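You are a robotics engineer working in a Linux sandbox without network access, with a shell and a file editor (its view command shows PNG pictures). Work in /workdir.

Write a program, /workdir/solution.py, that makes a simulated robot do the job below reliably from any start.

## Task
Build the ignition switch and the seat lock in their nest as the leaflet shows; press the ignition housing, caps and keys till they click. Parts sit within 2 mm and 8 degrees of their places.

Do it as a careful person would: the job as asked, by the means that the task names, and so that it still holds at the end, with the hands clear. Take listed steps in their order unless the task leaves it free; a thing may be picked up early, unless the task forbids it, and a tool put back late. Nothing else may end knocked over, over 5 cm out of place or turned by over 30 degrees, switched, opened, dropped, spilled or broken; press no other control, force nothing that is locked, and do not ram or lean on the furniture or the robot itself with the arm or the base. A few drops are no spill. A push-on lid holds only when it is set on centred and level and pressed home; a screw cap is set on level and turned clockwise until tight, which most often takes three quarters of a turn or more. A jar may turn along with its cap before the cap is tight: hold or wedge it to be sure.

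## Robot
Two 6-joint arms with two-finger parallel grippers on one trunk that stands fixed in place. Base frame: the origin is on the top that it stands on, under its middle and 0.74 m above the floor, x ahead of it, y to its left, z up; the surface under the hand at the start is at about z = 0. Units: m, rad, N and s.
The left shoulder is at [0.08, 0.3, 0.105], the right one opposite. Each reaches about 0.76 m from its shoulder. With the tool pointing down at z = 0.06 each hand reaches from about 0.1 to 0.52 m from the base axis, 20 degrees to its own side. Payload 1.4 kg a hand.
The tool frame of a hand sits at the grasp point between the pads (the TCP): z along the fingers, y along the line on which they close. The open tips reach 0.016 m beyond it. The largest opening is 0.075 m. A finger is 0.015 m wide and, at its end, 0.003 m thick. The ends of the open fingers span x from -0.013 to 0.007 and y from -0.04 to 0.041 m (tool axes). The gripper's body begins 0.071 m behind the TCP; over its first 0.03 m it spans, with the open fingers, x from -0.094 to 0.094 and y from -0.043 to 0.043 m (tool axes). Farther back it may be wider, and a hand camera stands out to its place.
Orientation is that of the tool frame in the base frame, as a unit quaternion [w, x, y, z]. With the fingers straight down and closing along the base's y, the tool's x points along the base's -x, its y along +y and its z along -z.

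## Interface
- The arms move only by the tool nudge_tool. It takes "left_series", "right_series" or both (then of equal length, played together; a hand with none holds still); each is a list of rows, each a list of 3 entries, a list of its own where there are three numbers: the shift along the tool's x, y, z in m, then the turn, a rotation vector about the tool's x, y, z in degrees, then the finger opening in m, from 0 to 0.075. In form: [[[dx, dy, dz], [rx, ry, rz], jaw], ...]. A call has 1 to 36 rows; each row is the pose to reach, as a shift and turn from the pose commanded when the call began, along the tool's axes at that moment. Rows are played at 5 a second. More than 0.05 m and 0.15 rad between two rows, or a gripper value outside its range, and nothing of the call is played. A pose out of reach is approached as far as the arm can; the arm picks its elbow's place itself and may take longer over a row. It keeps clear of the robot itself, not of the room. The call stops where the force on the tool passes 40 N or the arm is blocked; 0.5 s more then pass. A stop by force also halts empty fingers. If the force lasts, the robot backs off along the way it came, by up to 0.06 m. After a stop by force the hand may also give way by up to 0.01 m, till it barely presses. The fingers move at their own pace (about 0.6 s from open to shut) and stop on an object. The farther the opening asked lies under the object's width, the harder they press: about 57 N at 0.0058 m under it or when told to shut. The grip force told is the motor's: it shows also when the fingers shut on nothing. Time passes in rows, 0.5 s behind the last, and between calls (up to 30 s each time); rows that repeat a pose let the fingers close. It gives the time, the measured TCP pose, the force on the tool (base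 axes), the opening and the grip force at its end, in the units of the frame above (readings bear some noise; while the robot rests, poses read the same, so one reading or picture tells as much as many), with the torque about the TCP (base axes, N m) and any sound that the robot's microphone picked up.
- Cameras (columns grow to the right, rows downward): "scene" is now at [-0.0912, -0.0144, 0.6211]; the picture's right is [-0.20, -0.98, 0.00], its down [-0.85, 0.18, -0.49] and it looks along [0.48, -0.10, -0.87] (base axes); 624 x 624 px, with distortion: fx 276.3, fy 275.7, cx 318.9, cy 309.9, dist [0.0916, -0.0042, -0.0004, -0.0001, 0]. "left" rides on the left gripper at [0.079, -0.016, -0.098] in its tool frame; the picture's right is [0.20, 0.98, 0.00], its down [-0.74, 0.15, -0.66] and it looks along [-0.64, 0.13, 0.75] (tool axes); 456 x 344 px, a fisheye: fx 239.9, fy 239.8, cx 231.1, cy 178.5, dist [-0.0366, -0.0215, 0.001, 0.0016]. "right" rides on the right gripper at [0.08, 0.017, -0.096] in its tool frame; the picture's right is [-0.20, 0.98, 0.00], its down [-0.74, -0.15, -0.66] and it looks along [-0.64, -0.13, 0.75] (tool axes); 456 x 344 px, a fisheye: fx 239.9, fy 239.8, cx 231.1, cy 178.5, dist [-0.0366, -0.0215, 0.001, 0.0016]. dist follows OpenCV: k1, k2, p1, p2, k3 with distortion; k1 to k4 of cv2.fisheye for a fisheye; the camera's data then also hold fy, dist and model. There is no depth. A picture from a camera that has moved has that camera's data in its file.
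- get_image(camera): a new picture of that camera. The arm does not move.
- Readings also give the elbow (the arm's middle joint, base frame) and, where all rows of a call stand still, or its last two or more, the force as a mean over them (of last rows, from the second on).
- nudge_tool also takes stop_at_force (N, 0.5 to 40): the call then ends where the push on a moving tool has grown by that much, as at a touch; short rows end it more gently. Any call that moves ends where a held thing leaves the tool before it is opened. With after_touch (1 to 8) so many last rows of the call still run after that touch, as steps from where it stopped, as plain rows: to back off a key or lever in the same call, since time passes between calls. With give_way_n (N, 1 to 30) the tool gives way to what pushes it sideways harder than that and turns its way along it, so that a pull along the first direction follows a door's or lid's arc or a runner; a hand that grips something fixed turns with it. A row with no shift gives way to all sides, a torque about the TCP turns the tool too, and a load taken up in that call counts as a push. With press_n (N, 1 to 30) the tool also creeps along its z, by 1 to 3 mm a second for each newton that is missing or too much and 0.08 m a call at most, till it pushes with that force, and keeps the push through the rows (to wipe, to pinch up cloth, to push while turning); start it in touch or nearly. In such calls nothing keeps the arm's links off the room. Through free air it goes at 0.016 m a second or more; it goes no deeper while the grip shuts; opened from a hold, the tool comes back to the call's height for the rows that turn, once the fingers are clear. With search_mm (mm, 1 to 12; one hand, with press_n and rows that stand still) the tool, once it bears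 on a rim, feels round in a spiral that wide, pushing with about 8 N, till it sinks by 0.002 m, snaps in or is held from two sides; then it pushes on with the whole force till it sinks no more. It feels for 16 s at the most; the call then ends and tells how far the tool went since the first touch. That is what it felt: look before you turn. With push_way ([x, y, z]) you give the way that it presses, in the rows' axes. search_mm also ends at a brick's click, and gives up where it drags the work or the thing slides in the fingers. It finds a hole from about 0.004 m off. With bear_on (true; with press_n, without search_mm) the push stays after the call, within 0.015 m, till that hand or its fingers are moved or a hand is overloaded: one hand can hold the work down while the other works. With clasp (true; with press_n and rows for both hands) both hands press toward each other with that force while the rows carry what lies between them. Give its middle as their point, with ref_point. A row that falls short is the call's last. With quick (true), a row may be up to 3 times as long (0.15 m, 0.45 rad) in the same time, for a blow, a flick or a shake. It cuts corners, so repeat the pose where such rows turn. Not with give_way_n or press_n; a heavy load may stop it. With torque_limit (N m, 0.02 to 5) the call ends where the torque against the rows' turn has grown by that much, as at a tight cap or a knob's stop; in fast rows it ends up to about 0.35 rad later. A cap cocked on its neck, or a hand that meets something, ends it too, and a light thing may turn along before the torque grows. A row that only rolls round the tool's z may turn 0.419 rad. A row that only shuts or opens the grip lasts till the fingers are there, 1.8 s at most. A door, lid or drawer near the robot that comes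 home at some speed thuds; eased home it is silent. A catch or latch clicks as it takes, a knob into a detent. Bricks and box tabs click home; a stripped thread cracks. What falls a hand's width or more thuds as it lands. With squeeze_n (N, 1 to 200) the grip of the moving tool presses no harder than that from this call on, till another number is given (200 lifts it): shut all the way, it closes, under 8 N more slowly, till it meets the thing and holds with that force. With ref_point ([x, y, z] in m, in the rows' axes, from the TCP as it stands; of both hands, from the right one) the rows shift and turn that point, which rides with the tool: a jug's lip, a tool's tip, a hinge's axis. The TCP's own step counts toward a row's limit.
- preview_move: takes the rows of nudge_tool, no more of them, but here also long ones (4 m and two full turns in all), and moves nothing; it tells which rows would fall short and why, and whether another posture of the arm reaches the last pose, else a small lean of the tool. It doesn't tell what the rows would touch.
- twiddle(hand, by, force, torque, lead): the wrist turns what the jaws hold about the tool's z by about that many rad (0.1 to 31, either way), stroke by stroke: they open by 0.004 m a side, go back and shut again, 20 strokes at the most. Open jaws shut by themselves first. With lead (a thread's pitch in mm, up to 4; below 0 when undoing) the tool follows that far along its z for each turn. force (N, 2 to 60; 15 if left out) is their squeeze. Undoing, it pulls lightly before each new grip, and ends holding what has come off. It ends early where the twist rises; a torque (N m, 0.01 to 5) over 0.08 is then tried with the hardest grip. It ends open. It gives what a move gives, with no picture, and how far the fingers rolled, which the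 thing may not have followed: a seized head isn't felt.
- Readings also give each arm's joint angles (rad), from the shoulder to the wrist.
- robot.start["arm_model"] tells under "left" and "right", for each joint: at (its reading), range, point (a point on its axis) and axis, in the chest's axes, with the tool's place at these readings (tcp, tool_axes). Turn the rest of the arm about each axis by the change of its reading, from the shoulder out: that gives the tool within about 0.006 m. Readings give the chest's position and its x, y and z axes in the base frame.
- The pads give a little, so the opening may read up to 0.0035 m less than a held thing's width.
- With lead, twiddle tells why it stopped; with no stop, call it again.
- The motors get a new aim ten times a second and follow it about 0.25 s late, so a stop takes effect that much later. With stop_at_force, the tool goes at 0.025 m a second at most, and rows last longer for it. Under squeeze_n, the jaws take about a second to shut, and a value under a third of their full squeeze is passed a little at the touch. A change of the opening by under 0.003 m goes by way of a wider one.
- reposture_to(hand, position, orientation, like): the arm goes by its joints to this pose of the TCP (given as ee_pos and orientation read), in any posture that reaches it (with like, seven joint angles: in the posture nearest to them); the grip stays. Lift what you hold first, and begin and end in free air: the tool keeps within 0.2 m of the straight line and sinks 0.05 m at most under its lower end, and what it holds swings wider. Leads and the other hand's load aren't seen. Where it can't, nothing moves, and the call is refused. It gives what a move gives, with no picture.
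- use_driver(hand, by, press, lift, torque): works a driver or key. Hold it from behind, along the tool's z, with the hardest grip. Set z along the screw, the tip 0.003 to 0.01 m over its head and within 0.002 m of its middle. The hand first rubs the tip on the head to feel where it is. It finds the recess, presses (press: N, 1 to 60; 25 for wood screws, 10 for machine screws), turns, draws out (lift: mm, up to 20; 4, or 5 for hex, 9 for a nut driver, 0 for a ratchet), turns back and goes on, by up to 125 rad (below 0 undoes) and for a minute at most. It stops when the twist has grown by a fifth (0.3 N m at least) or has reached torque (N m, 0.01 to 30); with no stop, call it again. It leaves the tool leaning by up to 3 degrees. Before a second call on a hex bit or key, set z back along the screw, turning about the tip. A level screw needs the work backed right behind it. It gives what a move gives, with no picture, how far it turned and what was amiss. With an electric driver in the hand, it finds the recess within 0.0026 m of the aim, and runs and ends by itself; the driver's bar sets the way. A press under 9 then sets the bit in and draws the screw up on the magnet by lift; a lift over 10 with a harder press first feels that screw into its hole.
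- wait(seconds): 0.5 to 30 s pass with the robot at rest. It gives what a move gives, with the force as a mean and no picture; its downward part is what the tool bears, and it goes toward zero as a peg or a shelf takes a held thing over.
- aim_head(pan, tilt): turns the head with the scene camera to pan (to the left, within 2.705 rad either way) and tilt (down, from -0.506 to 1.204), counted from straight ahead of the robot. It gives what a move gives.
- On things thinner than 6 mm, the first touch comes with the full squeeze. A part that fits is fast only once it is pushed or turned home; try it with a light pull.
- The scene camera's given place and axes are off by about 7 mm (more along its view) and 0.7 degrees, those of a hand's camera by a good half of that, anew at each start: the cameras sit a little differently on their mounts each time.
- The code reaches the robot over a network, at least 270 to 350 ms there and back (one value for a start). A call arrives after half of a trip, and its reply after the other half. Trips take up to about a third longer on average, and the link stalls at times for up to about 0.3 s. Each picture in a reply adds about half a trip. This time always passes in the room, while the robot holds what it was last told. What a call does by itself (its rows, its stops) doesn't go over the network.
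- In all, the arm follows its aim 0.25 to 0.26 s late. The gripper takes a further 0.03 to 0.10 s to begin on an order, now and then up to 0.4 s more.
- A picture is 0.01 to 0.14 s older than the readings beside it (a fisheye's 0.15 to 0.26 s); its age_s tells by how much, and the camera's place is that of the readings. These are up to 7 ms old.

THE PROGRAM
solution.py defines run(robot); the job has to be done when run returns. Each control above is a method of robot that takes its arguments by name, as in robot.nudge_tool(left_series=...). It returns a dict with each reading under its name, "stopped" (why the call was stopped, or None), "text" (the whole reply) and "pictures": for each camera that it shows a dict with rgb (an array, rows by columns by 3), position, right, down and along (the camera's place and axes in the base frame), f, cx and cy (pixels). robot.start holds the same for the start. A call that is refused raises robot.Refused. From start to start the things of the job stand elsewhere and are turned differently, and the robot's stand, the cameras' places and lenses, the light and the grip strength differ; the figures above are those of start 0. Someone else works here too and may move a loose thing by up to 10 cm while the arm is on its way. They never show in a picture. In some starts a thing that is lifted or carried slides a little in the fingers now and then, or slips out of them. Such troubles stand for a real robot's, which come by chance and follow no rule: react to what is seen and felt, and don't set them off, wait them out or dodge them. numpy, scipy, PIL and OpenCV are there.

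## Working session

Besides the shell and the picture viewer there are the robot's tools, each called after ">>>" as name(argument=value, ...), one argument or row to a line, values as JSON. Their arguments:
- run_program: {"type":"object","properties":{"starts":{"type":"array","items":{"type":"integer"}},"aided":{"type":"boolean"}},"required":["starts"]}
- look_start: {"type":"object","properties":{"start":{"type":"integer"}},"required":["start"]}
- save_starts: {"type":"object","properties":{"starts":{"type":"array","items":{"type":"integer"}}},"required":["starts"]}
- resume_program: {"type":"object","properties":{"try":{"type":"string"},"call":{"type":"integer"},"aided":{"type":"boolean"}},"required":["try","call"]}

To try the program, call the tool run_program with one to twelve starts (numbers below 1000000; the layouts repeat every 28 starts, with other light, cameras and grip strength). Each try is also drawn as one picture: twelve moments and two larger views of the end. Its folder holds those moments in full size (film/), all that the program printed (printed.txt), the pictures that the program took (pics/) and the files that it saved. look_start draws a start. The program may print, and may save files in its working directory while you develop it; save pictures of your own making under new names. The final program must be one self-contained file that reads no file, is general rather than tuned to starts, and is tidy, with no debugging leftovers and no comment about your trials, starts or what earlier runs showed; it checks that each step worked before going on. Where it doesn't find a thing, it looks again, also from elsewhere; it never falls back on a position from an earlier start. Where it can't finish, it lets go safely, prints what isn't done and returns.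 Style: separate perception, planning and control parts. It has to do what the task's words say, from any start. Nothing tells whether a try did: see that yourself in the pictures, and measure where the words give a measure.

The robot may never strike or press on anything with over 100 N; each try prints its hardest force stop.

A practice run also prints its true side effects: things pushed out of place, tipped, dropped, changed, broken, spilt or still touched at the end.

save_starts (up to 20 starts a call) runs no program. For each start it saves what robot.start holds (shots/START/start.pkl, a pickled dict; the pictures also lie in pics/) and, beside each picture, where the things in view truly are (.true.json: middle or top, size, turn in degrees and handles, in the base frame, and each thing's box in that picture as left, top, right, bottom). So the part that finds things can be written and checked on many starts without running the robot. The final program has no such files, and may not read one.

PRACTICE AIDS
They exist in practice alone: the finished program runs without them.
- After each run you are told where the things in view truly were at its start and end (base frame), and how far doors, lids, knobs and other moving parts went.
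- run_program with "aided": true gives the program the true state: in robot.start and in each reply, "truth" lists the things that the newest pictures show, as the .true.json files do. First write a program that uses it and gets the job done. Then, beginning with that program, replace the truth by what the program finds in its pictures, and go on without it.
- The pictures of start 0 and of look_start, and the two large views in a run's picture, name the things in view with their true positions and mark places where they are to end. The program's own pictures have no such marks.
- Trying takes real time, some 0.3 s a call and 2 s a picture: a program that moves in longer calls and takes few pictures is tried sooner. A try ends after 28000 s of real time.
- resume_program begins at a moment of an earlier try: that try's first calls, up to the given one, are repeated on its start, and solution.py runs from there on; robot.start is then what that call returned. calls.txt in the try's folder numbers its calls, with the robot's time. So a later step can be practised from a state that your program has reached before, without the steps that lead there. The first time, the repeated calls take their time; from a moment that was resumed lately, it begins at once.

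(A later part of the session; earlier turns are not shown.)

View /workdir/runs/018_start1010/film.png

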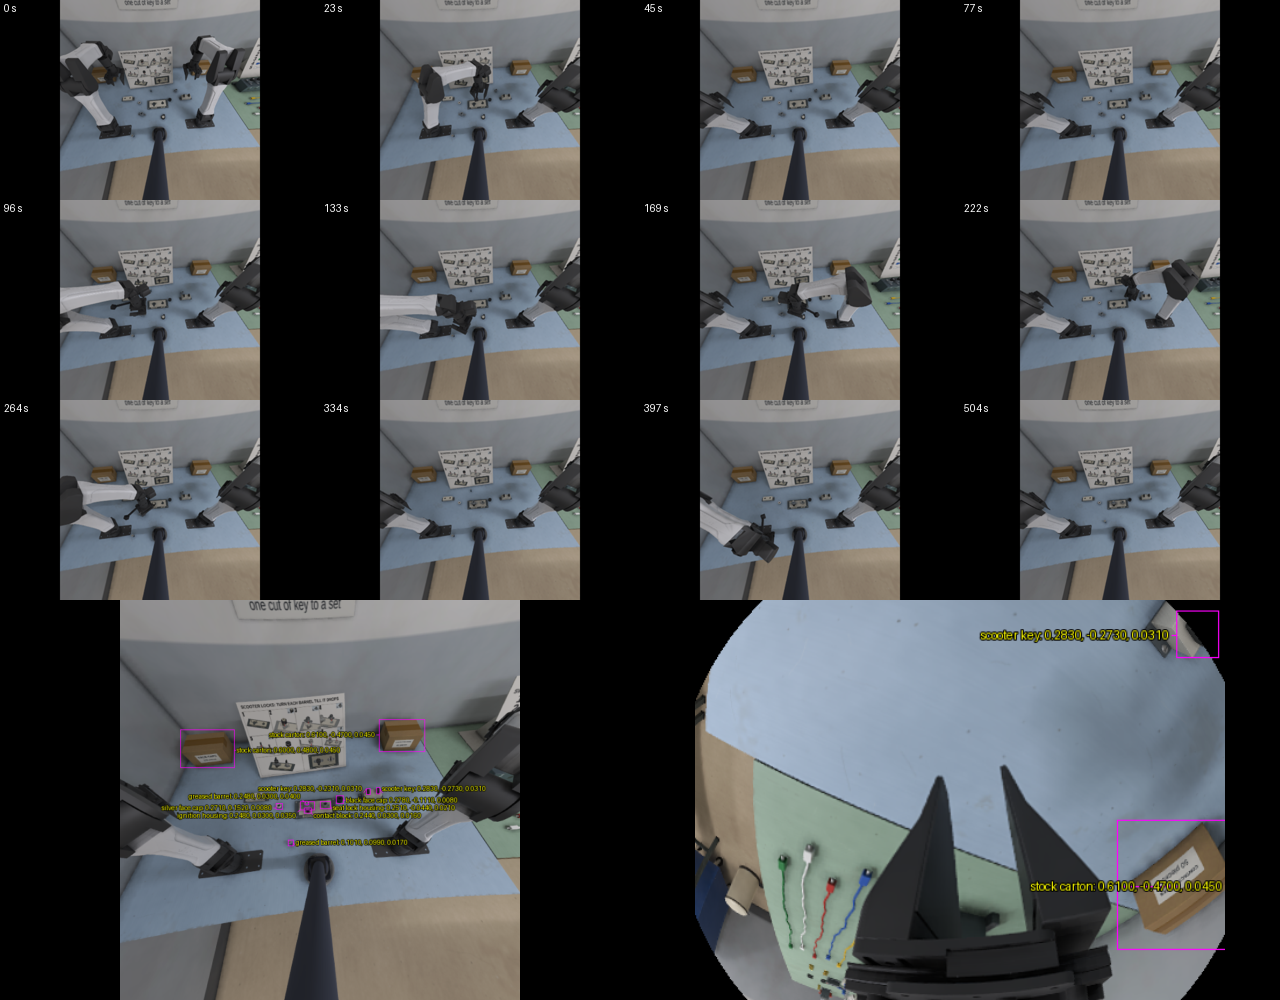

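```bash
cd /workdir; cat src/h_planning.py
```

```text
# ======================================================================== planning: the job

# A part is free of what it goes into when it is depth above its home.
Step = namedtuple("Step", "name kind home depth clicks")
IGNITION, SEAT = 32 * MM, -42 * MM
STEPS = [
    Step("contact block", "contact block", shift(0, IGNITION, 6 * MM), 6 * MM, False),
    Step("ignition housing", "ignition housing", shift(0, IGNITION, 20 * MM), 11 * MM, True),
    Step("seat lock housing", "seat housing", shift(0, SEAT, 6 * MM), 6 * MM, False),
    Step("ignition barrel", "barrel", shift(0, IGNITION, 23 * MM), 26 * MM, False),
    Step("seat lock barrel", "barrel", shift(0, SEAT, 9 * MM), 26 * MM, False),
    Step("black cap", "black cap", shift(0, IGNITION, 43 * MM), 12 * MM, True),
    Step("silver cap", "silver cap", shift(0, SEAT, 30 * MM), 11 * MM, True),
    Step("ignition key", "key", shift(0, IGNITION, 30 * MM), 28 * MM, True),
    Step("seat lock key", "key", shift(0, SEAT, 16 * MM), 28 * MM, True),
]


def ways_in(step):
    """Poses of a part on its way down into its home."""
    return [shift(z=height) @ step.home @ roll for height in np.arange(0, step.depth, 4 * MM) for roll in rolls_of(step.kind)]


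def is_home(step, pose):
    """Whether a part that does not click is home at this pose."""
    height = pose[2, 3] - step.home[2, 3]
    askew = abs(wrap(heading(pose[:, 0]), 2 * np.pi / SYMMETRY[step.kind]))
    centred = flat_distance(pose, step.home) < 3 * MM and tilt_of(pose) < 6 * DEG
    return centred and not step.clicks and height < (2.8 if askew < 6 * DEG else 1.2) * MM


HOVER = 45 * MM     # the hand comes down on a part, and leaves it, from this height
SLACK = 12 * MM     # the fingers then stand so much wider than the part


def downward(point, azimuth, lean):
    """A tool pose that points down at the point, leaning so that it looks along the azimuth."""
    return frame(origin=point) @ turn(Z, azimuth) @ turn(Y, np.pi - lean)


def lean_of(tools):
    return np.arctan2(-tools[..., 2, 0], -tools[..., 2, 2])


def low_camera(tools):
    """The cost of leaning so that the hand's camera looks flat along the table."""
    return 1.2 * np.maximum(-tools[:, 2, 0], 0)


# ======================================================================== planning: grips

# The pads close on a part over this width, in these directions (degrees), round a point (x, 0, z) of it.
# Only the first z is for a part that stands.
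Hold = namedtuple("Hold", "width azimuths x zs")
ALL_ROUND = range(0, 360, 15)
HOLDS = {
    "contact block": [Hold(39, (90, 270), -4.5, (11.5, 5)), Hold(30, ALL_ROUND, 0, (11.5, 5))],
    "ignition housing": [Hold(28, ALL_ROUND, 0, (13.5, 17, 7))],
    "seat housing": [Hold(22, ALL_ROUND, 0, (19, 22, 4))],
    "barrel": [Hold(15, ALL_ROUND, 0, (29,))],
    "black cap": [Hold(28, ALL_ROUND, 0, (9, 5))],
    "silver cap": [Hold(24, ALL_ROUND, 0, (9, 5))],
    "key": [Hold(6, (0, 180), 0, (40,)), Hold(22, (90, 270), 0, (41,))],
}

# Tool poses in the part's frame, each with a cost.
Grips = namedtuple("Grips", "width poses costs")


@cache
def finger_points(opening):
    """Points on the fingers' ends, and on their shanks."""
    solids = finger_shape(opening).solids
    return (np.vstack([solid.skin(4 * MM) for solid in solids[2::3]]),
            np.vstack([solid.skin(10 * MM) for solid in solids[0::3] + solids[1::3]]))


@cache
def grips_for(kind, upright):
    """All ways to hold a part; a fallen one is also taken from the side, and with the very tips."""
    leans, overlaps = (range(-50, 51, 10), (4,)) if upright else (range(-180, 180, 10), (4, 2, 0, -2))
    found = []
    for hold in HOLDS[kind]:
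        width, poses, costs = hold.width * MM, [], []
        tips = finger_points(width + 1.5 * MM)[0]
        for azimuth, lean, overlap, z in product(hold.azimuths, leans, overlaps, hold.zs[:1 if upright else None]):
            pose = downward(np.array([hold.x, 0, z]) * MM, azimuth * DEG, lean * DEG) @ shift(-MM, 0, (overlap - 16) * MM)
            if not SHAPES[kind].contains(apply(pose @ shift(z=1.5 * MM), tips)).any():
                poses.append(pose)
                costs.append(0.2 * (4 - overlap) + 0.5 * (hold is not HOLDS[kind][0]) + 0.5 * (z != hold.zs[0]))
        found.append(Grips(width, np.array(poses), np.array(costs)))
    return found


# A part in a hand: its width, the fingers' opening on it, and its pose in the tool's frame, as taken and as last seen.
Load = namedtuple("Load", "arm kind width opening taken held")


# ======================================================================== planning: room to move

class Terrain(Grid):
    """The height of whatever stands at a place or near it."""

    MARGINS = (2, 6, 12, 24)    # in cells

    def __init__(self, hulls, edges):
        super().__init__(MM)
        height = np.ones(self.size, np.float32)
        self.fill(height, np.array(list(product((-1, edges[1, 0]), edges[:, 1]))), 0)
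        for hull in sorted(hulls, key=lambda hull: hull[:, 2].max()):
            self.fill(height, hull, hull[:, 2].max())
        self.heights = {}
        for before, margin in zip((0, *self.MARGINS), self.MARGINS):
            self.heights[margin] = height = cv2.dilate(height, self.disc(2 * MM), iterations=(margin - before) // 2)

    def room(self, poses, points, margin, floor=0.0):
        """For each pose, by how much the points clear all that lies within the margin below them."""
        rooms = [np.zeros(0)]
        for first in range(0, len(poses), 200):
            some = poses[first:first + 200].astype(np.float32)
            world = some[:, :3, :3] @ points.T.astype(np.float32) + some[:, :3, 3:]
            rows, columns = (np.clip((world[:, k] - self.low[k]) / self.cell + 0.5, 0, self.size[k] - 1).astype(int)
                             for k in range(2))
            rooms.append((world[:, 2] - np.maximum(self.heights[margin][rows, columns], floor)).min(1))
        return np.concatenate(rooms)


class Planner:
    """Weighs poses and ways for the tools among the things on the bench."""

    BODY = np.vstack([solid.skin(18 * MM) for solid in SHAPES["gripper"].solids])

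    CRAMPED = 6     # the cost of a posture so tight that the arm may refuse it

    def __init__(self, bench, arms, shunned=(), but=None, caution=1.0):
        self.bench, self.arms, self.shunned, self.caution = bench, arms, shunned, caution
        self.hulls = bench.hulls(but) + mounting(bench.calibration)
        self.terrains = {}

    def terrain(self, arm):
        """What an arm has to keep clear of while the other one rests."""
        if arm not in self.terrains:
            others = [hull for other in self.arms if other is not arm for hull in other.hulls(other.rest)]
            low = [hull for hull in others if hull[:, 2].min() < 0.22]
            self.terrains[arm] = Terrain(self.hulls + low, self.bench.edges)
        return self.terrains[arm]

    def free_spots(self):
        """Spots on the mat with room all round."""
        spots = np.array(list(product(np.arange(-0.2, 0.16, 0.05), np.arange(-0.35, 0.36, 0.05))))
        poses, ring = np.array([shift(*spot) for spot in spots]), Cone(None, 0, 1, 35).corners
        return spots[Terrain(self.hulls, self.bench.edges).room(poses, ring, 24) >= 0]

    def strain(self, arm, poses, margin):
        """The joint angles for tool poses, and how awkward they are; endlessly so out of reach."""
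        joints = arm.calibration.joints_for(poses, arm.stance)
        leeway = np.minimum(joints - arm.chain.low, arm.chain.high - joints).min(-1)
        elbow, roll = joints[..., 2], joints[..., 5]
        strain = 0.15 * roll ** 2 + np.maximum(0.9 - elbow, 0) + 3 * np.maximum(0.2 - leeway, 0)
        folded = np.flatnonzero((elbow > 1.9) & (leeway > margin))
        clearance = arm.chain.clearance(joints[folded])
        strain[folded] += np.array([np.inf, 2 * self.CRAMPED, self.CRAMPED, 1, 0])[np.digitize(clearance / MM, (20, 30, 50, 70))]
        return joints, np.where((leeway > margin) & (elbow > 0.42), strain, np.inf)

    def effort(self, arm, poses, width, lift=HOVER, travel=0.0):
        """The cost of coming down to each tool pose with the fingers round a width; endless where that cannot be."""
        joints, cost = self.strain(arm, poses, 0.05 * self.caution)
        lifted = self.strain(arm, shift(z=lift) @ poses, 0.025 * self.caution)[1]
        cost = np.where(lifted < self.CRAMPED, cost, np.maximum(cost, lifted))
        cost += 3 * np.abs(1 + poses[:, 2, 2]) ** 0.75 + 20 * poses[:, 2, 1] ** 2 + low_camera(poses)
        able = np.flatnonzero(np.isfinite(cost))
        cost[able] += travel * np.minimum(np.linalg.norm(joints[able] - arm.stance.joints, axis=1), 0.5)
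        for pose in self.shunned:
            unlike = ((poses[able] - pose)[:, :3] / (0.5, 0.5, 0.5, 0.03)) ** 2
            cost[able] += 2 * np.exp(-unlike.sum((1, 2)))
        tips, shanks = finger_points(width + SLACK)
        tips = np.vstack([tips, finger_points(width)[0]])
        for points, margin, least, price in ((tips, 2, 0.5 * MM, np.inf), (shanks, 6, 3 * MM, np.inf),
                                             (self.BODY, 12, 4 * MM, np.inf), (tips, 6, 0.5 * MM, 0.5),
                                             (self.BODY, 24, 10 * MM, 1)):
            able = np.flatnonzero(np.isfinite(cost))
            cost[able[self.terrain(arm).room(poses[able], points, margin) < least - 2 * MM * (1 - self.caution)]] += price
        return cost

    def first_possible(self, arm, poses):
        """The first of the poses that the open hand can take, or None."""
        cost = self.effort(arm, np.array(poses), WIDE_OPEN - SLACK, lift=0)
        return next((pose for pose, price in zip(poses, cost) if price < self.CRAMPED), None)

    def rest_pose(self, arm):
        """Drawn in, and turned as far outward as there is room."""
        side = 1 if arm.hand == "left" else -1
        poses = [shift(*arm.foot[:2]) @ turn(Z, side * angle * DEG) @ downward((radius, 0, 0.12), 0, 0)
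                 for angle in range(50, -31, -10) for radius in (0.2, 0.22)]
        roomy = self.terrain(arm).room(np.array(poses), self.BODY, 24) > 0
        return self.first_possible(arm, [pose for pose, fine in zip(poses, roomy) if fine] + poses)

    def calibration_poses(self, arm):
        """Poses that show the nest with all of the arm's joints at various angles."""
        outward = turn(Z, heading(-arm.foot))
        for azimuth, height, lean, tip in ((0, 110, 8, 0), (40, 85, 0, 5), (-40, 85, 0, -5), (0, 70, -5, 0), (0, 90, 20, 0)):
            pose = self.first_possible(arm, [
                outward @ downward(np.array([ahead, 0, height]) * MM, azimuth * DEG, lean * DEG) @ turn(X, tip * DEG)
                for ahead in range(20, -130, -10)])
            if pose is not None:
                yield pose

    def poses_round(self, spot):
        """An arm, and poses high over a spot from which its camera sees it from several sides."""
        options = []
        for arm in self.arms:
            outward = shift(*spot) @ turn(Z, heading(spot - arm.foot[:2]))
            poses = [self.first_possible(arm, [outward @ turn(Y, -lean * DEG) @ downward(Z * 0.11, side * angle * DEG, 0)
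                                               for angle in (100, 80, 60) for lean in (-8, 0, 10, 20, 30, 40)])
                     for side in (-1, 0, 1)]
            options.append((arm, [pose for pose in poses if pose is not None]))
        return max(options, key=lambda option: len(option[1]) - 0.5 * option[0].resting)

    def viewpoint(self, spot):
        """The arm and the pose from which a hand camera best shows a spot, or None."""
        poses = np.array([downward((*spot, 0), azimuth * DEG, lean * DEG) @ shift(x=aside, z=-back)
                          for azimuth in ALL_ROUND for lean in range(-10, 41, 10)
                          for aside, back in ((0.03, 0.075), (0.04, 0.1), (0.09, 0.11))])
        best = None
        for arm in self.arms:
            eyes = (poses @ arm.calibration.mount(arm.hand))[:, :3, 3]
            cost = self.effort(arm, poses, WIDE_OPEN - SLACK, lift=0, travel=0.5)
            cost[self.terrain(arm).room(poses, finger_points(WIDE_OPEN)[0], 24, 35 * MM) < 10 * MM] = np.inf
            sights = np.tile(np.eye(4), (len(poses), 1, 1))
            sights[:, :3, 2], sights[:, :2, 3] = eyes - (*spot, 0), spot
            cost += 2 * (self.terrain(arm).room(sights, np.outer(np.linspace(0.1, 0.7, 20), Z), 12) < 0)
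            cost += 15 * np.linalg.norm(sights[:, :3, 2], axis=1)
            if cost.min() < (best[0] if best else np.inf):
                best = cost.min(), arm, poses[cost.argmin()]
        return best and best[1:]

    def raised(self, arm, pose, height):
        """Joint angles for the pose raised to at least this height, leaning outward if it has to."""
        point = np.append(pose[:2, 3], max(height, pose[2, 3]))
        axis = unit(np.cross(point - arm.foot, Z))
        poses = np.array([frame(rotation(axis * lean * DEG) @ pose[:3, :3], point) for lean in range(0, 40, 4)])
        joints, strain = self.strain(arm, poses, 0.01)
        best = np.argmin(np.maximum(strain, self.CRAMPED - 1))
        return [joints[best]] if np.isfinite(strain[best]) else []

    def risk(self, arm, waypoints, low):
        """How close the hand comes to things between the waypoints; low are the points of its fingers and its load."""
        room = partial(self.terrain(arm).room, arm.poses_at(arm.rows(waypoints, 0.5)))
        return sum(price * ((room(low, margin, 35 * MM) < over) | (room(self.BODY, margin) < over)).sum()
                   for margin, over, price in ((2, 3 * MM, 100), (12, 8 * MM, 10), (24, 15 * MM, 1)))

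    def path(self, arm, goal, opening, load=None):
        """Rows of joint angles to a tool pose: up, across with room to spare, and down.  None if all ways are barred."""
        start, here, end = arm.pose, arm.stance.joints, arm.joints_for(goal)
        if flat_distance(start, goal) < 15 * MM and np.linalg.norm(end - here) < 0.3:
            return arm.rows([here, end])
        low = np.vstack([*finger_points(round(opening, 3)), *([apply(load.held, SHAPES[load.kind].corners)] if load else [])])
        sidesteps = [shift(*rotation(Z * angle * DEG) @ X * 0.07) @ pose for pose in (start, goal) for angle in range(0, 360, 45)]
        least, best = 300, None
        for via, height in [*product([None], (0.07, 0.09, 0.11, 0.13, 0.16)), *product(sidesteps, (0.11, 0.15))]:
            if least < (1 if via is None else 30):
                break
            across = (self.raised(arm, start, height) or [here]) + ([] if via is None else self.raised(arm, via, height))
            across += self.raised(arm, goal, height) or [end]
            risk = self.risk(arm, across, low)
            if risk < least:
                least, best = risk, arm.rows([here, *across, end])
        return best


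# ======================================================================== planning: a part's way home

# Where a part may be let go: in the nest, or on the mat for a new grip.
Place = namedtuple("Place", "pose depth in_nest cost")
Move = namedtuple("Move", "cost arm grips index place")


class Route:
    """Chooses the arm, the grip and the place for a part; by way of the mat if no grip does for both ends."""

    REGRIP = 4              # the cost of letting a part go and taking it anew
    LEANS = (42, 48)        # how far the hand may lean, in degrees, as it sets a part down on the mat
    NONE = Move(np.inf, None, None, None, None)

    def __init__(self, planner, step):
        self.planner, self.step, self.shape = planner, step, SHAPES[step.kind]

    def takes(self, pose, travel=0.0):
        """For each arm, the grips on a part at this pose with their costs."""
        takes = []
        for arm, grips in product(self.planner.arms, grips_for(self.step.kind, tilt_of(pose) < 8 * DEG)):
            tools, costs = pose @ grips.poses, np.full(len(grips.poses), np.inf)
            fair = (tools[:, 2, 2] < -0.6) & (np.abs(tools[:, 2, 1]) < 0.2)
            costs[fair] = grips.costs[fair] + self.planner.effort(arm, tools[fair], grips.width, travel=travel)
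            takes.append((arm, grips._replace(costs=costs)))
        return takes

    # ---- straight home

    def homes(self):
        """A barrel drops the last bit by itself, and can be turned in its bore with a second grip."""
        _, kind, home, depth, _ = self.step
        if kind != "barrel":
            return [Place(home @ turn(Z, angle * DEG), depth, True, 0) for angle in range(0, 360, 360 // SYMMETRY[kind])]
        return [Place(shift(z=short * MM) @ home @ turn(Z, angle * DEG), depth - short * MM, True,
                      0.1 * short + self.REGRIP * (angle % 180 > 0)) for short in (3, 7, 11, 15) for angle in ALL_ROUND]

    def direct(self, takes, best=NONE):
        """The cheapest move home, unless there is a better move already."""
        for place, (arm, grips) in product(sorted(self.homes(), key=lambda place: place.cost), takes):
            hopeful = np.flatnonzero(grips.costs + place.cost < best.cost)
            if len(hopeful):
                tools = place.pose @ grips.poses[hopeful]
                costs = grips.costs[hopeful] + place.cost + low_camera(tools)
                costs += self.planner.effort(arm, tools, grips.width, place.depth + 14 * MM)
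                if costs.min() < best.cost:
                    best = Move(costs.min(), arm, grips, hopeful[costs.argmin()], place)
        return best

    # ---- by way of the mat

    def setting(self, grips):
        """For grips: the fewest quarter turns from upright at which each sets the part down, and the lean for that."""
        sides = lean_of(grips)
        quarters = np.digitize(np.abs(sides), (75 * DEG, 145 * DEG) if self.step.kind != "key" else (0,))
        return quarters, sides - np.copysign(quarters * np.pi / 2, sides)

    def toppling(self, quarters, shortfall):
        """The cost of letting a part go while it is short of its attitude by an angle."""
        slender = self.step.kind == "barrel"
        return (shortfall / np.where((quarters == 1) | slender, 8 * DEG, 20 * DEG)) ** 2 + 6 * slender * (quarters != 1)

    def detours(self, grips):
        """For each grip, a cautious guess at the cost of the whole way home by way of the mat."""
        quarters, leans = self.setting(grips.poses)
        shortfall = np.maximum(np.abs(leans) - self.LEANS[0] * DEG, 0)
        return grips.costs + self.toppling(quarters, shortfall) + 3 * self.REGRIP * (1 + quarters)

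    def onward(self, pose):
        """What it costs to bring a part home from this pose."""
        takes = self.takes(pose)
        return self.direct(takes, self.NONE._replace(cost=min(self.detours(grips).min() for _, grips in takes))).cost

    def promising(self, takes):
        """A few grips, unlike each other, for a detour."""
        ranked = sorted(((cost, arm, grips, index) for arm, grips in takes
                         for index, cost in enumerate(self.detours(grips)) if np.isfinite(cost)), key=lambda each: each[0])
        chosen = []
        for _, arm, grips, index in ranked:
            if len(chosen) < 6 and all(np.abs(grips.poses[index] - other.poses[k]).max() > 0.5 for _, other, k in chosen):
                chosen.append((arm, grips, index))
        return chosen

    def stopovers(self, arm, grips, index, spots):
        """A few good places for a grip on the mat, each with the pose in which the part will settle there."""
        grip, ways = grips.poses[index], []
        quarters, wanted = self.setting(grip)
        for lean, azimuth in product({np.clip(wanted, -most * DEG, most * DEG) for most in self.LEANS}, range(0, 360, 30)):
            let_go, settled = (resting(self.shape, frame((downward(X, azimuth * DEG, angle) @ inverse(grip))[:3, :3]), (0, 0))
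                               for angle in (lean, wanted))
            cost = self.REGRIP + self.toppling(quarters, wanted - lean)
            ways += [(Place(shift(*spot) @ let_go, 0, False, cost), shift(*spot) @ settled) for spot in spots]
        costs = self.planner.effort(arm, np.array([place.pose for place, _ in ways]) @ grip, grips.width, 14 * MM)
        costs += [place.cost for place, _ in ways]
        ranked = np.argsort(costs + np.random.default_rng(0).uniform(0, 1.5, len(costs)))
        return [(ways[k][0]._replace(cost=costs[k]), ways[k][1]) for k in ranked[:6] if np.isfinite(costs[k])]

    def detour(self, takes, best=NONE):
        """The cheapest move to the mat, unless there is a better move already."""
        spots = self.planner.free_spots()
        for arm, grips, index in self.promising(takes):
            least = 2 + self.REGRIP * self.setting(grips.poses[index])[0]
            for place, settled in self.stopovers(arm, grips, index, spots):
                cost = grips.costs[index] + place.cost
                if cost + least < best.cost and (cost := cost + self.onward(settled)) < best.cost:
                    best = Move(cost, arm, grips, index, place)
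        return best

    # ---- the choice

    def best(self, takes):
        move = self.direct(takes)
        return move if move.cost < 2 * self.REGRIP else self.detour(takes, move)

    def pick(self, part):
        return self.best(self.takes(part.pose, travel=1.0))

    def put(self, load, homeward):
        takes = [(load.arm, Grips(load.width, inverse(load.held)[None], np.zeros(1)))]
        return (self.best(takes) if homeward else self.detour(takes)).place
```

```bash
cd /workdir; cat src/i_control.py; tail -45 runs/018_start1010/calls.txt | cut -c1-220
```

```text
# ======================================================================== control: the robot

class Trouble(Exception):
    """A step did not go as it should."""


class Arm:
    """Moves one tool to poses in the world, making up for the friction in its joints."""

    BAND = np.array([4.5, 11, 11, 8, 7, 7.5]) * 1e-3    # how far a joint trails its aim
    PLAY = 0.003                                        # the turn that takes up a joint's play
    ROW = np.array([35 * MM, 0.12])                     # the longest step between two rows

    def __init__(self, rig, chain):
        self.rig, self.calibration, self.chain, self.hand = rig, rig.calibration, chain, chain.hand
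        self.stance = Stance(self.hand, chain.read(rig.reply), np.zeros(6))
        self.rest = self.stance.joints
        self.commanded = read_pose(rig.reply, self.hand)
        self.trim = np.zeros(6)
        self.jaw = min(self.opening, WIDE_OPEN)

    @property
    def pose(self):
        return self.calibration.tool(self.stance)

    @property
    def foot(self):
        return apply(self.calibration.footing(self.hand), self.chain.points[0]) * (1, 1, 0)

    @property
    def opening(self):
        return max(0.0, self.rig.reply[f"{self.hand}_opening"])

    @property
    def resting(self):
        return np.abs(self.stance.joints - self.rest).max() < 0.05

    def poses_at(self, rows):
        return self.calibration.footing(self.hand) @ self.chain.pose(rows + self.calibration.joint_errors(self.stance))

    def hulls(self, joints, margin=0):
        return [apply(self.calibration.stand, hull) for hull in self.chain.hulls(joints, margin)]

    def joints_for(self, pose):
        joints = self.calibration.joints_for(pose, self.stance)
        if not np.isfinite(joints).all():
            raise Trouble(f"the {self.hand} arm cannot reach its aim")
        return joints

    def rows(self, waypoints, pace=1.0):
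        """Joint angles that lead straight from each waypoint to the next, and linger there."""
        rows = []
        for start, goal in zip(waypoints, waypoints[1:]):
            poses = self.chain.pose(np.linspace(start, goal, 7))
            steps = np.array([untwist(inverse(a) @ b) for a, b in zip(poses, poses[1:])])
            length = (6 * np.linalg.norm(steps.reshape(-1, 2, 3), axis=2) / self.ROW).max() / pace
            if length > 0.01:
                rows += list(np.linspace(start, goal, int(length) + 2)[1:]) + [goal]
        return rows or waypoints[-1:]

    def note(self, reply):
        joints = self.chain.read(reply)
        sides = np.clip(self.stance.sides + (joints - self.stance.joints) / self.PLAY, -1, 1)
        self.stance = Stance(self.hand, joints, sides)

    def play(self, aims, jaw=None, **options):
        """Sends the tool through poses of the base frame.  Only a call that presses may be stopped."""
        self.jaw = self.jaw if jaw is None else min(jaw, WIDE_OPEN)
        aims = [pose for a, b in zip([self.commanded] + aims, aims) for pose in between(a, b, 45 * MM, 0.14)]
        for first in range(0, len(aims), 36):
            batch = aims[first:first + 36]
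            steps = [untwist(inverse(self.commanded) @ aim) for aim in batch]
            rows = [[list(step[:3]), list(step[3:] / DEG), self.jaw] for step in steps]
            reply = self.rig.call("nudge_tool", **{f"{self.hand}_series": rows}, **options)
            self.commanded = batch[-1]
            short = any("out of reach" in name for name in reply)
            if reply["stopped"] or short:
                self.commanded, self.trim = read_pose(reply, self.hand), np.zeros(6)
                if "press_n" not in options:
                    raise Trouble(reply["stopped"] or f"the {self.hand} arm fell short")
        return reply

    def follow(self, path, jaw=None):
        """Goes through rows of joint angles, each joint's aim running ahead by its friction."""
        aim = self.chain.solve(self.commanded)
        aim = np.where(np.isfinite(aim), aim, self.stance.joints) - self.trim
        last, sides, aims = self.stance.joints.copy(), self.stance.sides.copy(), []
        for joints in path:
            moving = np.abs(joints - last) > 0.0015
            aim = np.where(moving, joints + np.sign(joints - last) * self.BAND, aim)
            sides = np.where(moving, np.clip(sides + (joints - last) / self.PLAY, -1, 1), sides)
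            last = np.where(moving, joints, last)
            aims.append(self.chain.pose(np.clip(aim + self.trim, self.chain.low, self.chain.high)))
        self.play(aims, jaw)
        self.stance = self.stance._replace(sides=sides)

    def line(self, pose, step):
        """Goes straight to a pose, by this much a row."""
        path = [self.joints_for(stop) for stop in between(self.pose, pose, step, self.ROW[1])]
        self.follow(path + path[-1:])

    def rise(self, height):
        """Goes straight up by the height, or as far as the arm reaches."""
        for share in (1, 0.8, 0.6, 0.4, 0.2):
            goal = shift(z=height * share) @ self.pose
            joints = self.calibration.joints_for(goal, self.stance)
            if ((joints > self.chain.low) & (joints < self.chain.high)).all() and joints[2] > 0.3:
                return self.line(goal, 12 * MM)

    def miss(self, pose, point):
        """How far the tool is from a pose, judged at one of its points; height and turn count less."""
        offset = apply(self.pose, point) - apply(pose, point)
        askew = np.linalg.norm(rotvec(self.pose[:3, :3].T @ pose[:3, :3]))
        return max(np.linalg.norm(offset * (1, 1, 0.5)), askew / 25)

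    def settle(self, pose, point, tolerance, tries):
        """Comes down to a pose from just above it, until it misses by less than the tolerance."""
        for _ in range(tries):
            goal = self.joints_for(pose)
            back = self.joints_for(shift(z=8 * MM) @ pose) - goal
            back[[0, 4, 5]] = 0
            back = np.where(back < 0, -1, 1) * np.maximum(np.abs(back), 0.008)
            self.follow(self.rows([self.stance.joints, goal + back]) + [goal + back / 2, goal, goal])
            self.trim += 0.5 * np.clip(goal - self.stance.joints, -0.02, 0.02)
            if self.miss(pose, point) < tolerance:
                break

    def press(self, force, rows, **options):
        """Presses straight down."""
        down = self.commanded[:3, :3].T @ self.calibration.footing(self.hand)[:3, :3].T @ -Z
        self.play([self.commanded] * rows, press_n=force, push_way=list(down), **options)

    def relax(self):
        """Takes the aim back to where the tool is, so that it no longer presses."""
        reply = self.rig.reply
        self.rig.call("reposture_to", hand=self.hand, position=list(reply[f"{self.hand}_ee_pos"]),
                      orientation=list(reply[f"{self.hand}_orientation"]), like=list(reply[f"{self.hand}_joint angles"]))
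        self.commanded, self.trim = read_pose(reply, self.hand), np.zeros(6)

    def set_jaw(self, opening):
        self.play([self.commanded] * 2, opening)


class Rig:
    """The robot: its latest readings, its arms and its cameras."""

    def __init__(self, robot):
        self.robot, self.reply = robot, robot.start
        chains = {hand: Chain(robot.start, hand) for hand in HANDS}
        mounts = {hand: inverse(read_pose(robot.start, hand)) @ View(robot.start["pictures"][hand]).pose for hand in HANDS}
        self.calibration = Calibration(chains, mounts, np.eye(4))
        self.arms = [Arm(self, chains[hand]) for hand in HANDS]
        self.clicks = 0

    def call(self, name, **arguments):
        try:
            self.reply = getattr(self.robot, name)(**arguments)
        except self.robot.Refused as refusal:
            raise Trouble(f"{name} was refused: {refusal}") from refusal
        self.clicks += "snap" in (self.reply.get("heard") or "")
        for arm in self.arms:
            arm.note(self.reply)
        return self.reply

    def picture(self, camera):
        return self.robot.get_image(camera=camera)["pictures"][camera]

    def hulls(self, but=None):
        """What of the robot may show in a picture."""
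        arms = [hull for arm in self.arms if arm is not but for hull in arm.hulls(arm.stance.joints, 15)]
        return mounting(self.calibration, 12) + arms

    def scene_view(self, picture):
        view = View(picture)
        view.pose, view.robot = self.calibration.stand @ view.pose, self.hulls()
        return view

    def hand_view(self, arm):
        view = View(self.picture(arm.hand))
        view.stance, view.opening = arm.stance, arm.opening
        self.calibration.place(view)
        view.robot = self.hulls(but=arm) + hulls_of(view.fingers)
        return view
147 381.1 s nudge_tool
148 381.5 s get_image
149 383.2 s nudge_tool
150 385.0 s nudge_tool
151 391.3 s nudge_tool
152 391.6 s get_image
153 394.5 s nudge_tool
154 396.4 s nudge_tool
155 398.3 s nudge_tool
156 398.6 s get_image
157 400.4 s nudge_tool
158 402.3 s nudge_tool
159 410.8 s nudge_tool
160 411.8 s nudge_tool
161 419.7 s nudge_tool
162 420.0 s get_image
163 423.1 s nudge_tool
164 424.9 s nudge_tool
165 426.8 s nudge_tool
166 427.2 s get_image
167 428.8 s nudge_tool
168 430.6 s nudge_tool
169 439.3 s nudge_tool
170 447.6 s nudge_tool
171 449.7 s nudge_tool
172 450.0 s get_image
173 453.1 s nudge_tool
174 455.0 s nudge_tool
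175 456.9 s nudge_tool
176 457.2 s get_image
177 459.2 s nudge_tool
178 460.6 s nudge_tool
179 461.0 s get_image
180 463.5 s nudge_tool
181 466.5 s nudge_tool
182 486.3 s nudge_tool
183 486.6 s get_image
184 489.2 s nudge_tool
185 491.1 s nudge_tool
186 492.9 s nudge_tool
187 493.3 s get_image
188 495.2 s nudge_tool
189 496.6 s nudge_tool
190 498.5 s nudge_tool
191 503.6 s nudge_tool
```

View /workdir/runs/018_start1009/film.png

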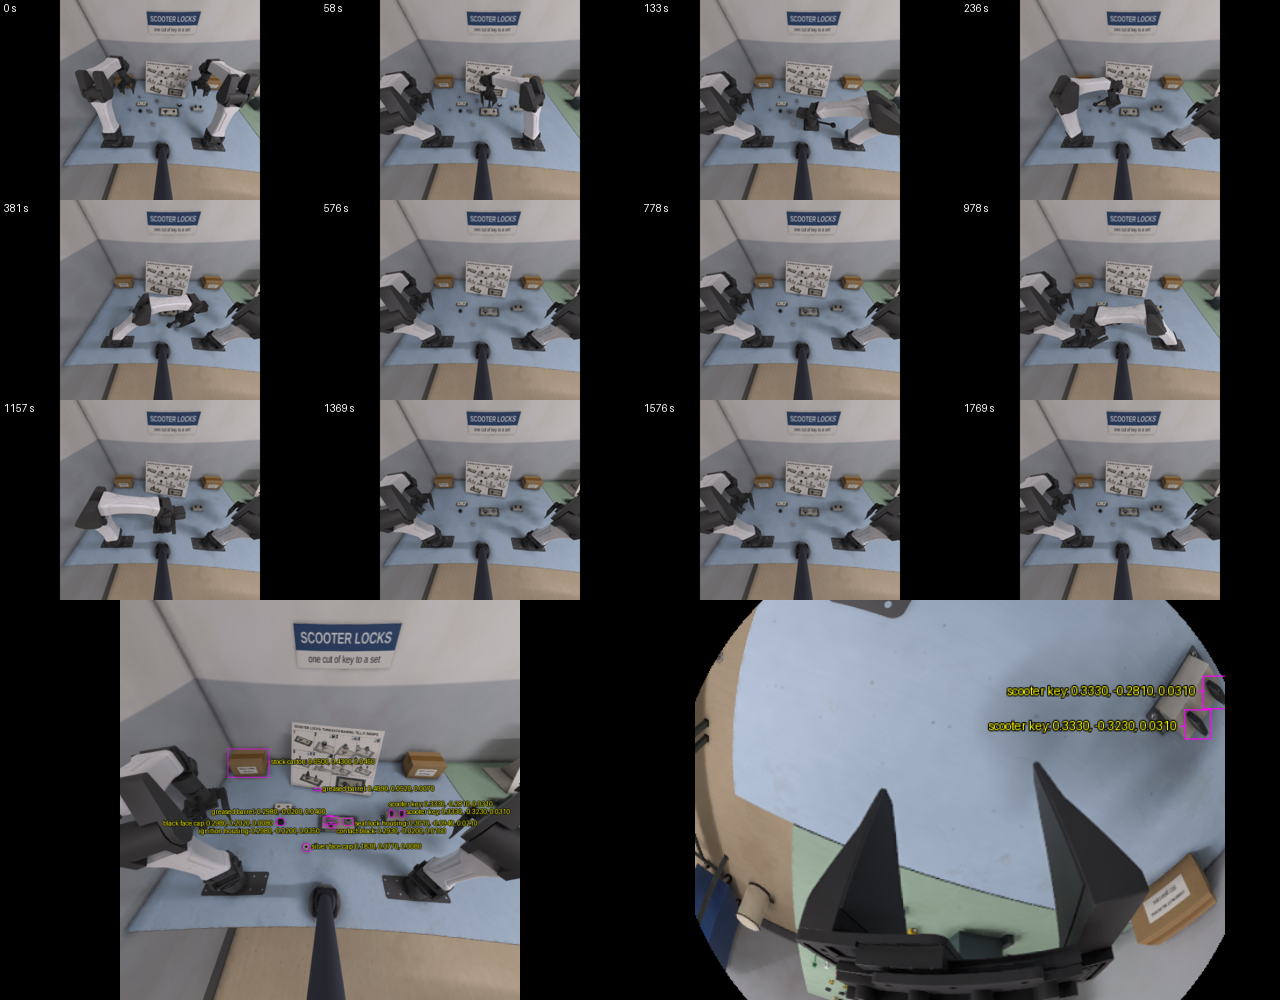

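```bash
cd /workdir; cat src/e_kinematics.py; cat dev/rec.py; ls runs/018_start1009 runs/017_start20 | grep -v '^c[0-9]'
```

```text
# ======================================================================== perception: the arms' true poses

def read_pose(reply, hand):
    w, x, y, z = reply[f"{hand}_orientation"]
    return frame(Rotation.from_quat([x, y, z, w]).as_matrix(), reply[f"{hand}_ee_pos"])


class Chain:
    """An arm's kinematics as the robot reckons them, in the base frame."""

    # Rough masses of the links (kg), each taken to lie midway to the next joint.
    MASSES = np.array([0.1, 1.4, 1.0, 0.45, 0.4, 0.8])
    HAND = np.vstack([solid.skin(35 * MM) for solid in SHAPES["gripper"].solids + finger_shape(WIDE_OPEN).solids])

    def __init__(self, start, hand):
        model = start["arm_model"][hand]
        chest = frame(np.array(start["chest axes"]).T, start["chest position"])
        self.hand = hand
        self.real = [i for i, axis in enumerate(model["axis"]) if any(axis)]
        self.rest = np.array(model["at"])[self.real]
        self.low, self.high = np.array(model["range"])[self.real].T
        self.axes = unit(np.array(model["axis"])[self.real]) @ chest[:3, :3].T
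        self.points = apply(chest, np.array(model["point"])[self.real])
        self.screws = [np.pad(skew(axis) @ shift(*-point)[:3], ((0, 1), (0, 0))) for axis, point in zip(self.axes, self.points)]
        self.tool = chest @ frame(rotation(rotvec(np.array(model["tool_axes"]).T)), model["tcp"])

    def forward(self, joints):
        """The tool's pose, and the joints' places and axes."""
        axes, origin = np.eye(3), np.zeros(3)
        places, directions = np.empty((6, 3)), np.empty((6, 3))
        for i, (axis, point, angle) in enumerate(zip(self.axes, self.points, joints - self.rest)):
            places[i], directions[i] = axes @ point + origin, axes @ axis
            axes = axes @ rotation(axis * angle)
            origin = places[i] - axes @ point
        return frame(axes, origin) @ self.tool, places, directions

    def pose(self, joints):
        """The tool's pose, for one set of joint angles or many."""
        pose = np.eye(4)
        for screw, angle in zip(self.screws, (joints - self.rest).T[..., None, None]):
            pose = pose @ (np.eye(4) + np.sin(angle) * screw + (1 - np.cos(angle)) * screw @ screw)
        return pose @ self.tool

    def jacobian(self, joints):
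        """The tool's pose, and its speed and spin for each joint."""
        pose, places, directions = self.forward(joints)
        return pose, np.vstack([np.cross(directions, pose[:3, 3] - places).T, directions.T])

    def solve(self, poses):
        """The joint angles, elbow up, for one pose or many; NaN out of reach.  Limits are not looked at."""
        swivel, pitch, _, _, sideways, roll = self.axes
        foot, shoulder, elbow, wrist, pivot, hand = self.points
        centre = hand + roll * (roll @ (pivot - hand))
        motion = poses @ inverse(self.tool)
        goal, goal_roll, goal_side = (motion[..., :3, :3] @ v for v in (centre, roll, sideways))
        goal = goal + motion[..., :3, 3] - foot
        first = angle_about(swivel, centre - foot, goal)
        goal, goal_roll, goal_side = (rotated(v, swivel, -first) for v in (goal, goal_roll, goal_side))
        total = angle_about(pitch, np.cross(pitch, roll), np.cross(pitch, goal_roll))
        span = goal + foot - shoulder - rotated(centre - wrist, pitch, total)
        upper, lower = elbow - shoulder, wrist - elbow
        a, b = np.linalg.norm(upper), np.linalg.norm(lower)
        cosine = ((span ** 2).sum(-1) - a * a - b * b) / (2 * a * b)
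        third = np.arccos(np.where(np.abs(cosine) <= 1, cosine, np.nan)) - angle_about(pitch, upper, lower)
        second = angle_about(pitch, upper + rotated(lower, pitch, third), span)
        fifth = angle_about(sideways, roll, rotated(goal_roll, pitch, -total))
        sixth = angle_about(roll, sideways, rotated(rotated(goal_side, pitch, -total), sideways, -fifth))
        middle = (self.low + self.high) / 2
        return middle + wrap(self.rest + np.stack([first, second, third, total - second - third, fifth, sixth], -1) - middle)

    def read(self, reply):
        """The joint angles, sharpened by the finer reading of the tool's place."""
        joints = np.array(reply[f"{self.hand}_joint angles"])[self.real]
        pose, jacobian = self.jacobian(joints)
        lever = jacobian[:3]
        miss = np.array(reply[f"{self.hand}_ee_pos"]) - pose[:3, 3]
        return joints + lever.T @ np.linalg.solve(lever @ lever.T + 0.06 * np.eye(3), miss)

    def clearance(self, joints):
        """How far the hand stays from the upper arm, for many sets of joint angles."""
        shoulder, upper = self.points[1], self.points[2] - self.points[1]
        poses = self.pose(np.where(np.arange(6) < 2, self.rest, joints))
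        points = self.HAND @ np.swapaxes(poses[:, :3, :3], 1, 2) + poses[:, None, :3, 3] - shoulder
        along = np.clip(points @ upper / (upper @ upper), 0, 1)
        return np.linalg.norm(points - along[..., None] * upper, axis=2).min(1)

    def hulls(self, joints, margin):
        """Convex pieces that enclose the arm and its open hand, with a margin in millimetres."""
        pose, (foot, shoulder, elbow, wrist, _, hand), _ = self.forward(joints)
        links = ((foot, shoulder, 45), (shoulder, elbow, 40), (elbow, wrist, 70), (wrist, hand, 45))
        parts = hulls_of([Body(SHAPES["gripper"], pose), Body(finger_shape(WIDE_OPEN), pose)])
        return [grown([a, b], (radius + margin) * MM) for a, b, radius in links] + [grown(hull, margin * MM) for hull in parts]

    def load(self, joints):
        """The torque of the arm's own weight on each joint."""
        pose, places, directions = self.forward(joints)
        middles = (places + np.vstack([places[1:], pose[:3, 3]])) / 2
        borne = np.triu(np.ones((6, 6))) * self.MASSES
        levers = borne @ middles - borne.sum(1)[:, None] * places
        return -9.81 * (directions[:, 0] * levers[:, 1] - directions[:, 1] * levers[:, 0])


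# Joint readings, and the side (-1 to 1) on which each joint's play was last taken up.
Stance = namedtuple("Stance", "hand joints sides")
Sighting = namedtuple("Sighting", "stance load landmark seen weight")


class Calibration:
    """Learns from the hand cameras where the tools truly are in the world.

    The unknowns are the robot's pose in the world, each arm's errors, and the poses of
    the things sighted on the table.  All sightings are adjusted together.
    """

    # name: (expected values, their spreads)
    ARM_ERRORS = {
        "foot": (np.zeros(6), np.repeat([3 * MM, 0.009], 3)),
        "offset": (np.zeros(6), np.array([0.012, 0.012, 0.012, 0.04, 0.04, 0.04])),
        "sag": (np.array([0, 0, 0, 7, 7, 0]) * 1e-3, np.array([1, 1, 1, 4, 4, 1]) * 1e-3),
        "play": (np.array([-2.3, -0.2, 0, -0.35, -1, -0.7]) * 1e-3, np.array([1, 0.3, 0.3, 1, 1, 1]) * 1e-3),
        "gain": (np.zeros(6), np.full(6, 0.006)),
        "mount": (np.zeros(6), np.repeat([4 * MM, 0.004], 3)),
    }
    STAND_SPREAD = np.array([20 * MM, 20 * MM, 6 * MM, 0.006, 0.006, 0.02])
    JITTER = np.repeat([0.2 * MM, 0.001], 3)     # what the model leaves unexplained in a tool's pose
    MID_JOINTS = np.array([0.8, 0.5, 1.3, 1.2, 1.57, 0])

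    def __init__(self, chains, mounts, stand):
        self.chains, self.mounts, self.stand = chains, mounts, stand
        blocks = [(np.zeros(6), self.STAND_SPREAD)] + list(self.ARM_ERRORS.values()) * 2
        self.expected, self.spread = (np.concatenate(column) for column in zip(*blocks))
        self.values = self.expected.copy()
        self.covariance = np.diag(self.spread ** 2)
        size = 6 * len(self.ARM_ERRORS)
        self.slots = {hand: slice(6 + i * size, 6 + (i + 1) * size) for i, hand in enumerate(HANDS)}
        self.landmarks = []
        self.sightings = []

    def errors(self, hand):
        return dict(zip(self.ARM_ERRORS, self.values[self.slots[hand]].reshape(-1, 6)))

    def footing(self, hand):
        """The pose of the base frame in the world, as it holds for this arm."""
        foot = frame(origin=self.chains[hand].points[0])
        return twist(self.values[:6]) @ self.stand @ foot @ twist(self.errors(hand)["foot"]) @ inverse(foot)

    def joint_errors(self, stance, load=None):
        errors = self.errors(stance.hand)
        load = self.chains[stance.hand].load(stance.joints) if load is None else load
        return (errors["offset"] + errors["sag"] * load + errors["play"] * stance.sides
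                + errors["gain"] * (stance.joints - self.MID_JOINTS))

    def tool(self, stance):
        return self.footing(stance.hand) @ self.chains[stance.hand].pose(stance.joints + self.joint_errors(stance))

    def mount(self, hand):
        return twist(self.errors(hand)["mount"]) @ self.mounts[hand]

    def place(self, view):
        """Gives a hand camera's view the pose that now holds for it."""
        view.tool = self.tool(view.stance)
        view.pose = view.tool @ self.mount(view.stance.hand)
        view.fingers = [Body(finger_shape(view.opening), view.tool)]
        return view

    def joints_for(self, poses, stance):
        """The readings at which the tool truly has these poses, its joints' play lying as in the stance."""
        true = self.chains[stance.hand].solve(inverse(self.footing(stance.hand)) @ poses)
        if true.ndim == 1 and np.isfinite(true).all():
            stance = stance._replace(joints=true - self.joint_errors(stance))
        return true - self.joint_errors(stance)

    def add_landmark(self, pose, spread):
        """A thing that stands still on the table; its number."""
        self.landmarks.append((pose, slice(len(self.values), len(self.values) + 6)))
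        self.values, self.expected = np.append(self.values, np.zeros(6)), np.append(self.expected, np.zeros(6))
        self.spread = np.append(self.spread, spread)
        self.covariance = np.pad(self.covariance, (0, 6))
        self.covariance[-6:, -6:] = np.diag(np.square(spread))
        return len(self.landmarks) - 1

    def landmark(self, number):
        pose, slot = self.landmarks[number]
        return twist_about(pose, self.values[slot])

    def _predict(self, stance, load, landmark):
        """A thing's pose as the camera should see it (the fingers' for no landmark), with its slopes."""
        hand, slopes = stance.hand, np.zeros((6, len(self.values)))
        if landmark is None:
            slopes[:, self.slots[hand]][:, -6:] = -np.eye(6)
            return inverse(self.mount(hand)), slopes, np.zeros((6, 6))
        chain, footing, thing = self.chains[hand], self.footing(hand), self.landmark(landmark)
        tool, places, directions = chain.forward(stance.joints + self.joint_errors(stance, load))
        back = inverse(thing) @ footing
        screws = adjoint(back) @ np.vstack([np.cross(places, directions).T, directions.T])
        by_tool = adjoint(back @ tool)
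        slopes[:, :6] = -adjoint(inverse(thing))
        slopes[:, self.slots[hand]] = -np.hstack([
            adjoint(back @ frame(origin=chain.points[0])), screws, screws * load, screws * stance.sides,
            screws * (stance.joints - self.MID_JOINTS), by_tool])
        slopes[:, self.landmarks[landmark][1]] = adjoint(frame(thing[:3, :3].T))
        return inverse(back @ tool @ self.mount(hand)), slopes, by_tool * self.JITTER ** 2 @ by_tool.T

    def doubt(self, stance, landmark):
        """The covariance of a thing's pose, in its own axes, as seen from this stance."""
        _, slopes, jitter = self._predict(stance, self.chains[stance.hand].load(stance.joints), landmark)
        return slopes @ self.covariance @ slopes.T + jitter

    def add_sighting(self, stance, landmark, seen, covariance):
        """Takes in a thing's pose in the camera's frame, with the covariance in the thing's own axes."""
        load = self.chains[stance.hand].load(stance.joints)
        weight = np.linalg.inv(covariance + self._predict(stance, load, landmark)[2])
        self.sightings.append(Sighting(stance, load, landmark, seen, weight))
        for _ in range(6):
            if self._adjust() < 1:
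                break

    def _adjust(self):
        matrix = np.diag(self.spread ** -2)
        vector = (self.expected - self.values) / self.spread ** 2
        for sighting in self.sightings:
            predicted, slopes, _ = self._predict(sighting.stance, sighting.load, sighting.landmark)
            miss = untwist(inverse(predicted) @ sighting.seen)
            pull = slopes.T @ sighting.weight
            if sighting is not self.sightings[-1]:
                pull /= 1 + max(0, miss @ sighting.weight @ miss - 12) / 12
            matrix += pull @ slopes
            vector += pull @ miss
        self.covariance = np.linalg.inv(matrix)
        step = self.covariance @ vector
        self.values += step
        return step @ vector


def mounting(calibration, margin=0):
    """Convex pieces that enclose the head's pole and the arms' feet, with a margin in millimetres."""
    solids = [Cone(None, 0, 35, 54 + margin), block(None, 0, 95, 38, 38)]
    for chain in calibration.chains.values():
        x, y, _ = chain.points[0] / MM
        solids += [block(None, 0, 12, 38 + margin, 102 + margin, x, y), Cone(None, 0, 150, 48 + margin, x=x, y=y)]
    pole = grown([(0, 0, 0.08), (-0.15, 0, 0.55)], (22 + 2 * margin) * MM)
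    return [apply(calibration.stand, hull) for hull in [pole] + [solid.corners for solid in solids]]
# logging wrapper round the robot (dev only)
import pickle,time,builtins,numpy as np
class Rec:
    def __init__(s,robot):
        s.r=robot; s.start=robot.start; s.Refused=robot.Refused; s.log=[]; s.truth=robot.start.get('truth'); s.n=0; s.npic=0; s.f=open('log.pk','wb'); s.dump('start',{},robot.start)
    def dump(s,name,kw,r):
        pickle.dump((name,kw,dict(r)),s.f); s.f.flush()
    def __getattr__(s,name):
        f=getattr(s.r,name)
        def g(**kw):
            r=f(**kw); s.n+=1; s.dump(name,kw,r)
            if r.get('truth'): s.truth=r['truth']
            known=('stopped','text','clock','pictures','truth','chest','head pan','taken','_ee_pos','_orientation','_force','_wrist_torque','_opening','_joint angles','_elbow','_mean force','joints allow','stops so far')
            extra={k:v for k,v in r.items() if not any(w in k for w in known)}
            if r['stopped'] or extra: print('  [%d %.0fs]'%(s.n,r.get('clock',0)),r['stopped'] or '',extra or '')
            return r
        return g
def read(run):
    out=[]
    with open(f'/workdir/runs/{run}/log.pk','rb') as f:
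        while True:
            try: out.append(pickle.load(f))
            except Exception: return out
runs/017_start20:
calls.txt
dbg.txt
film
film.png
log.pk
pics
printed.txt
snap.pk
solution.py

runs/018_start1009:
calls.txt
film
film.png
pics
printed.txt
solution.py
```

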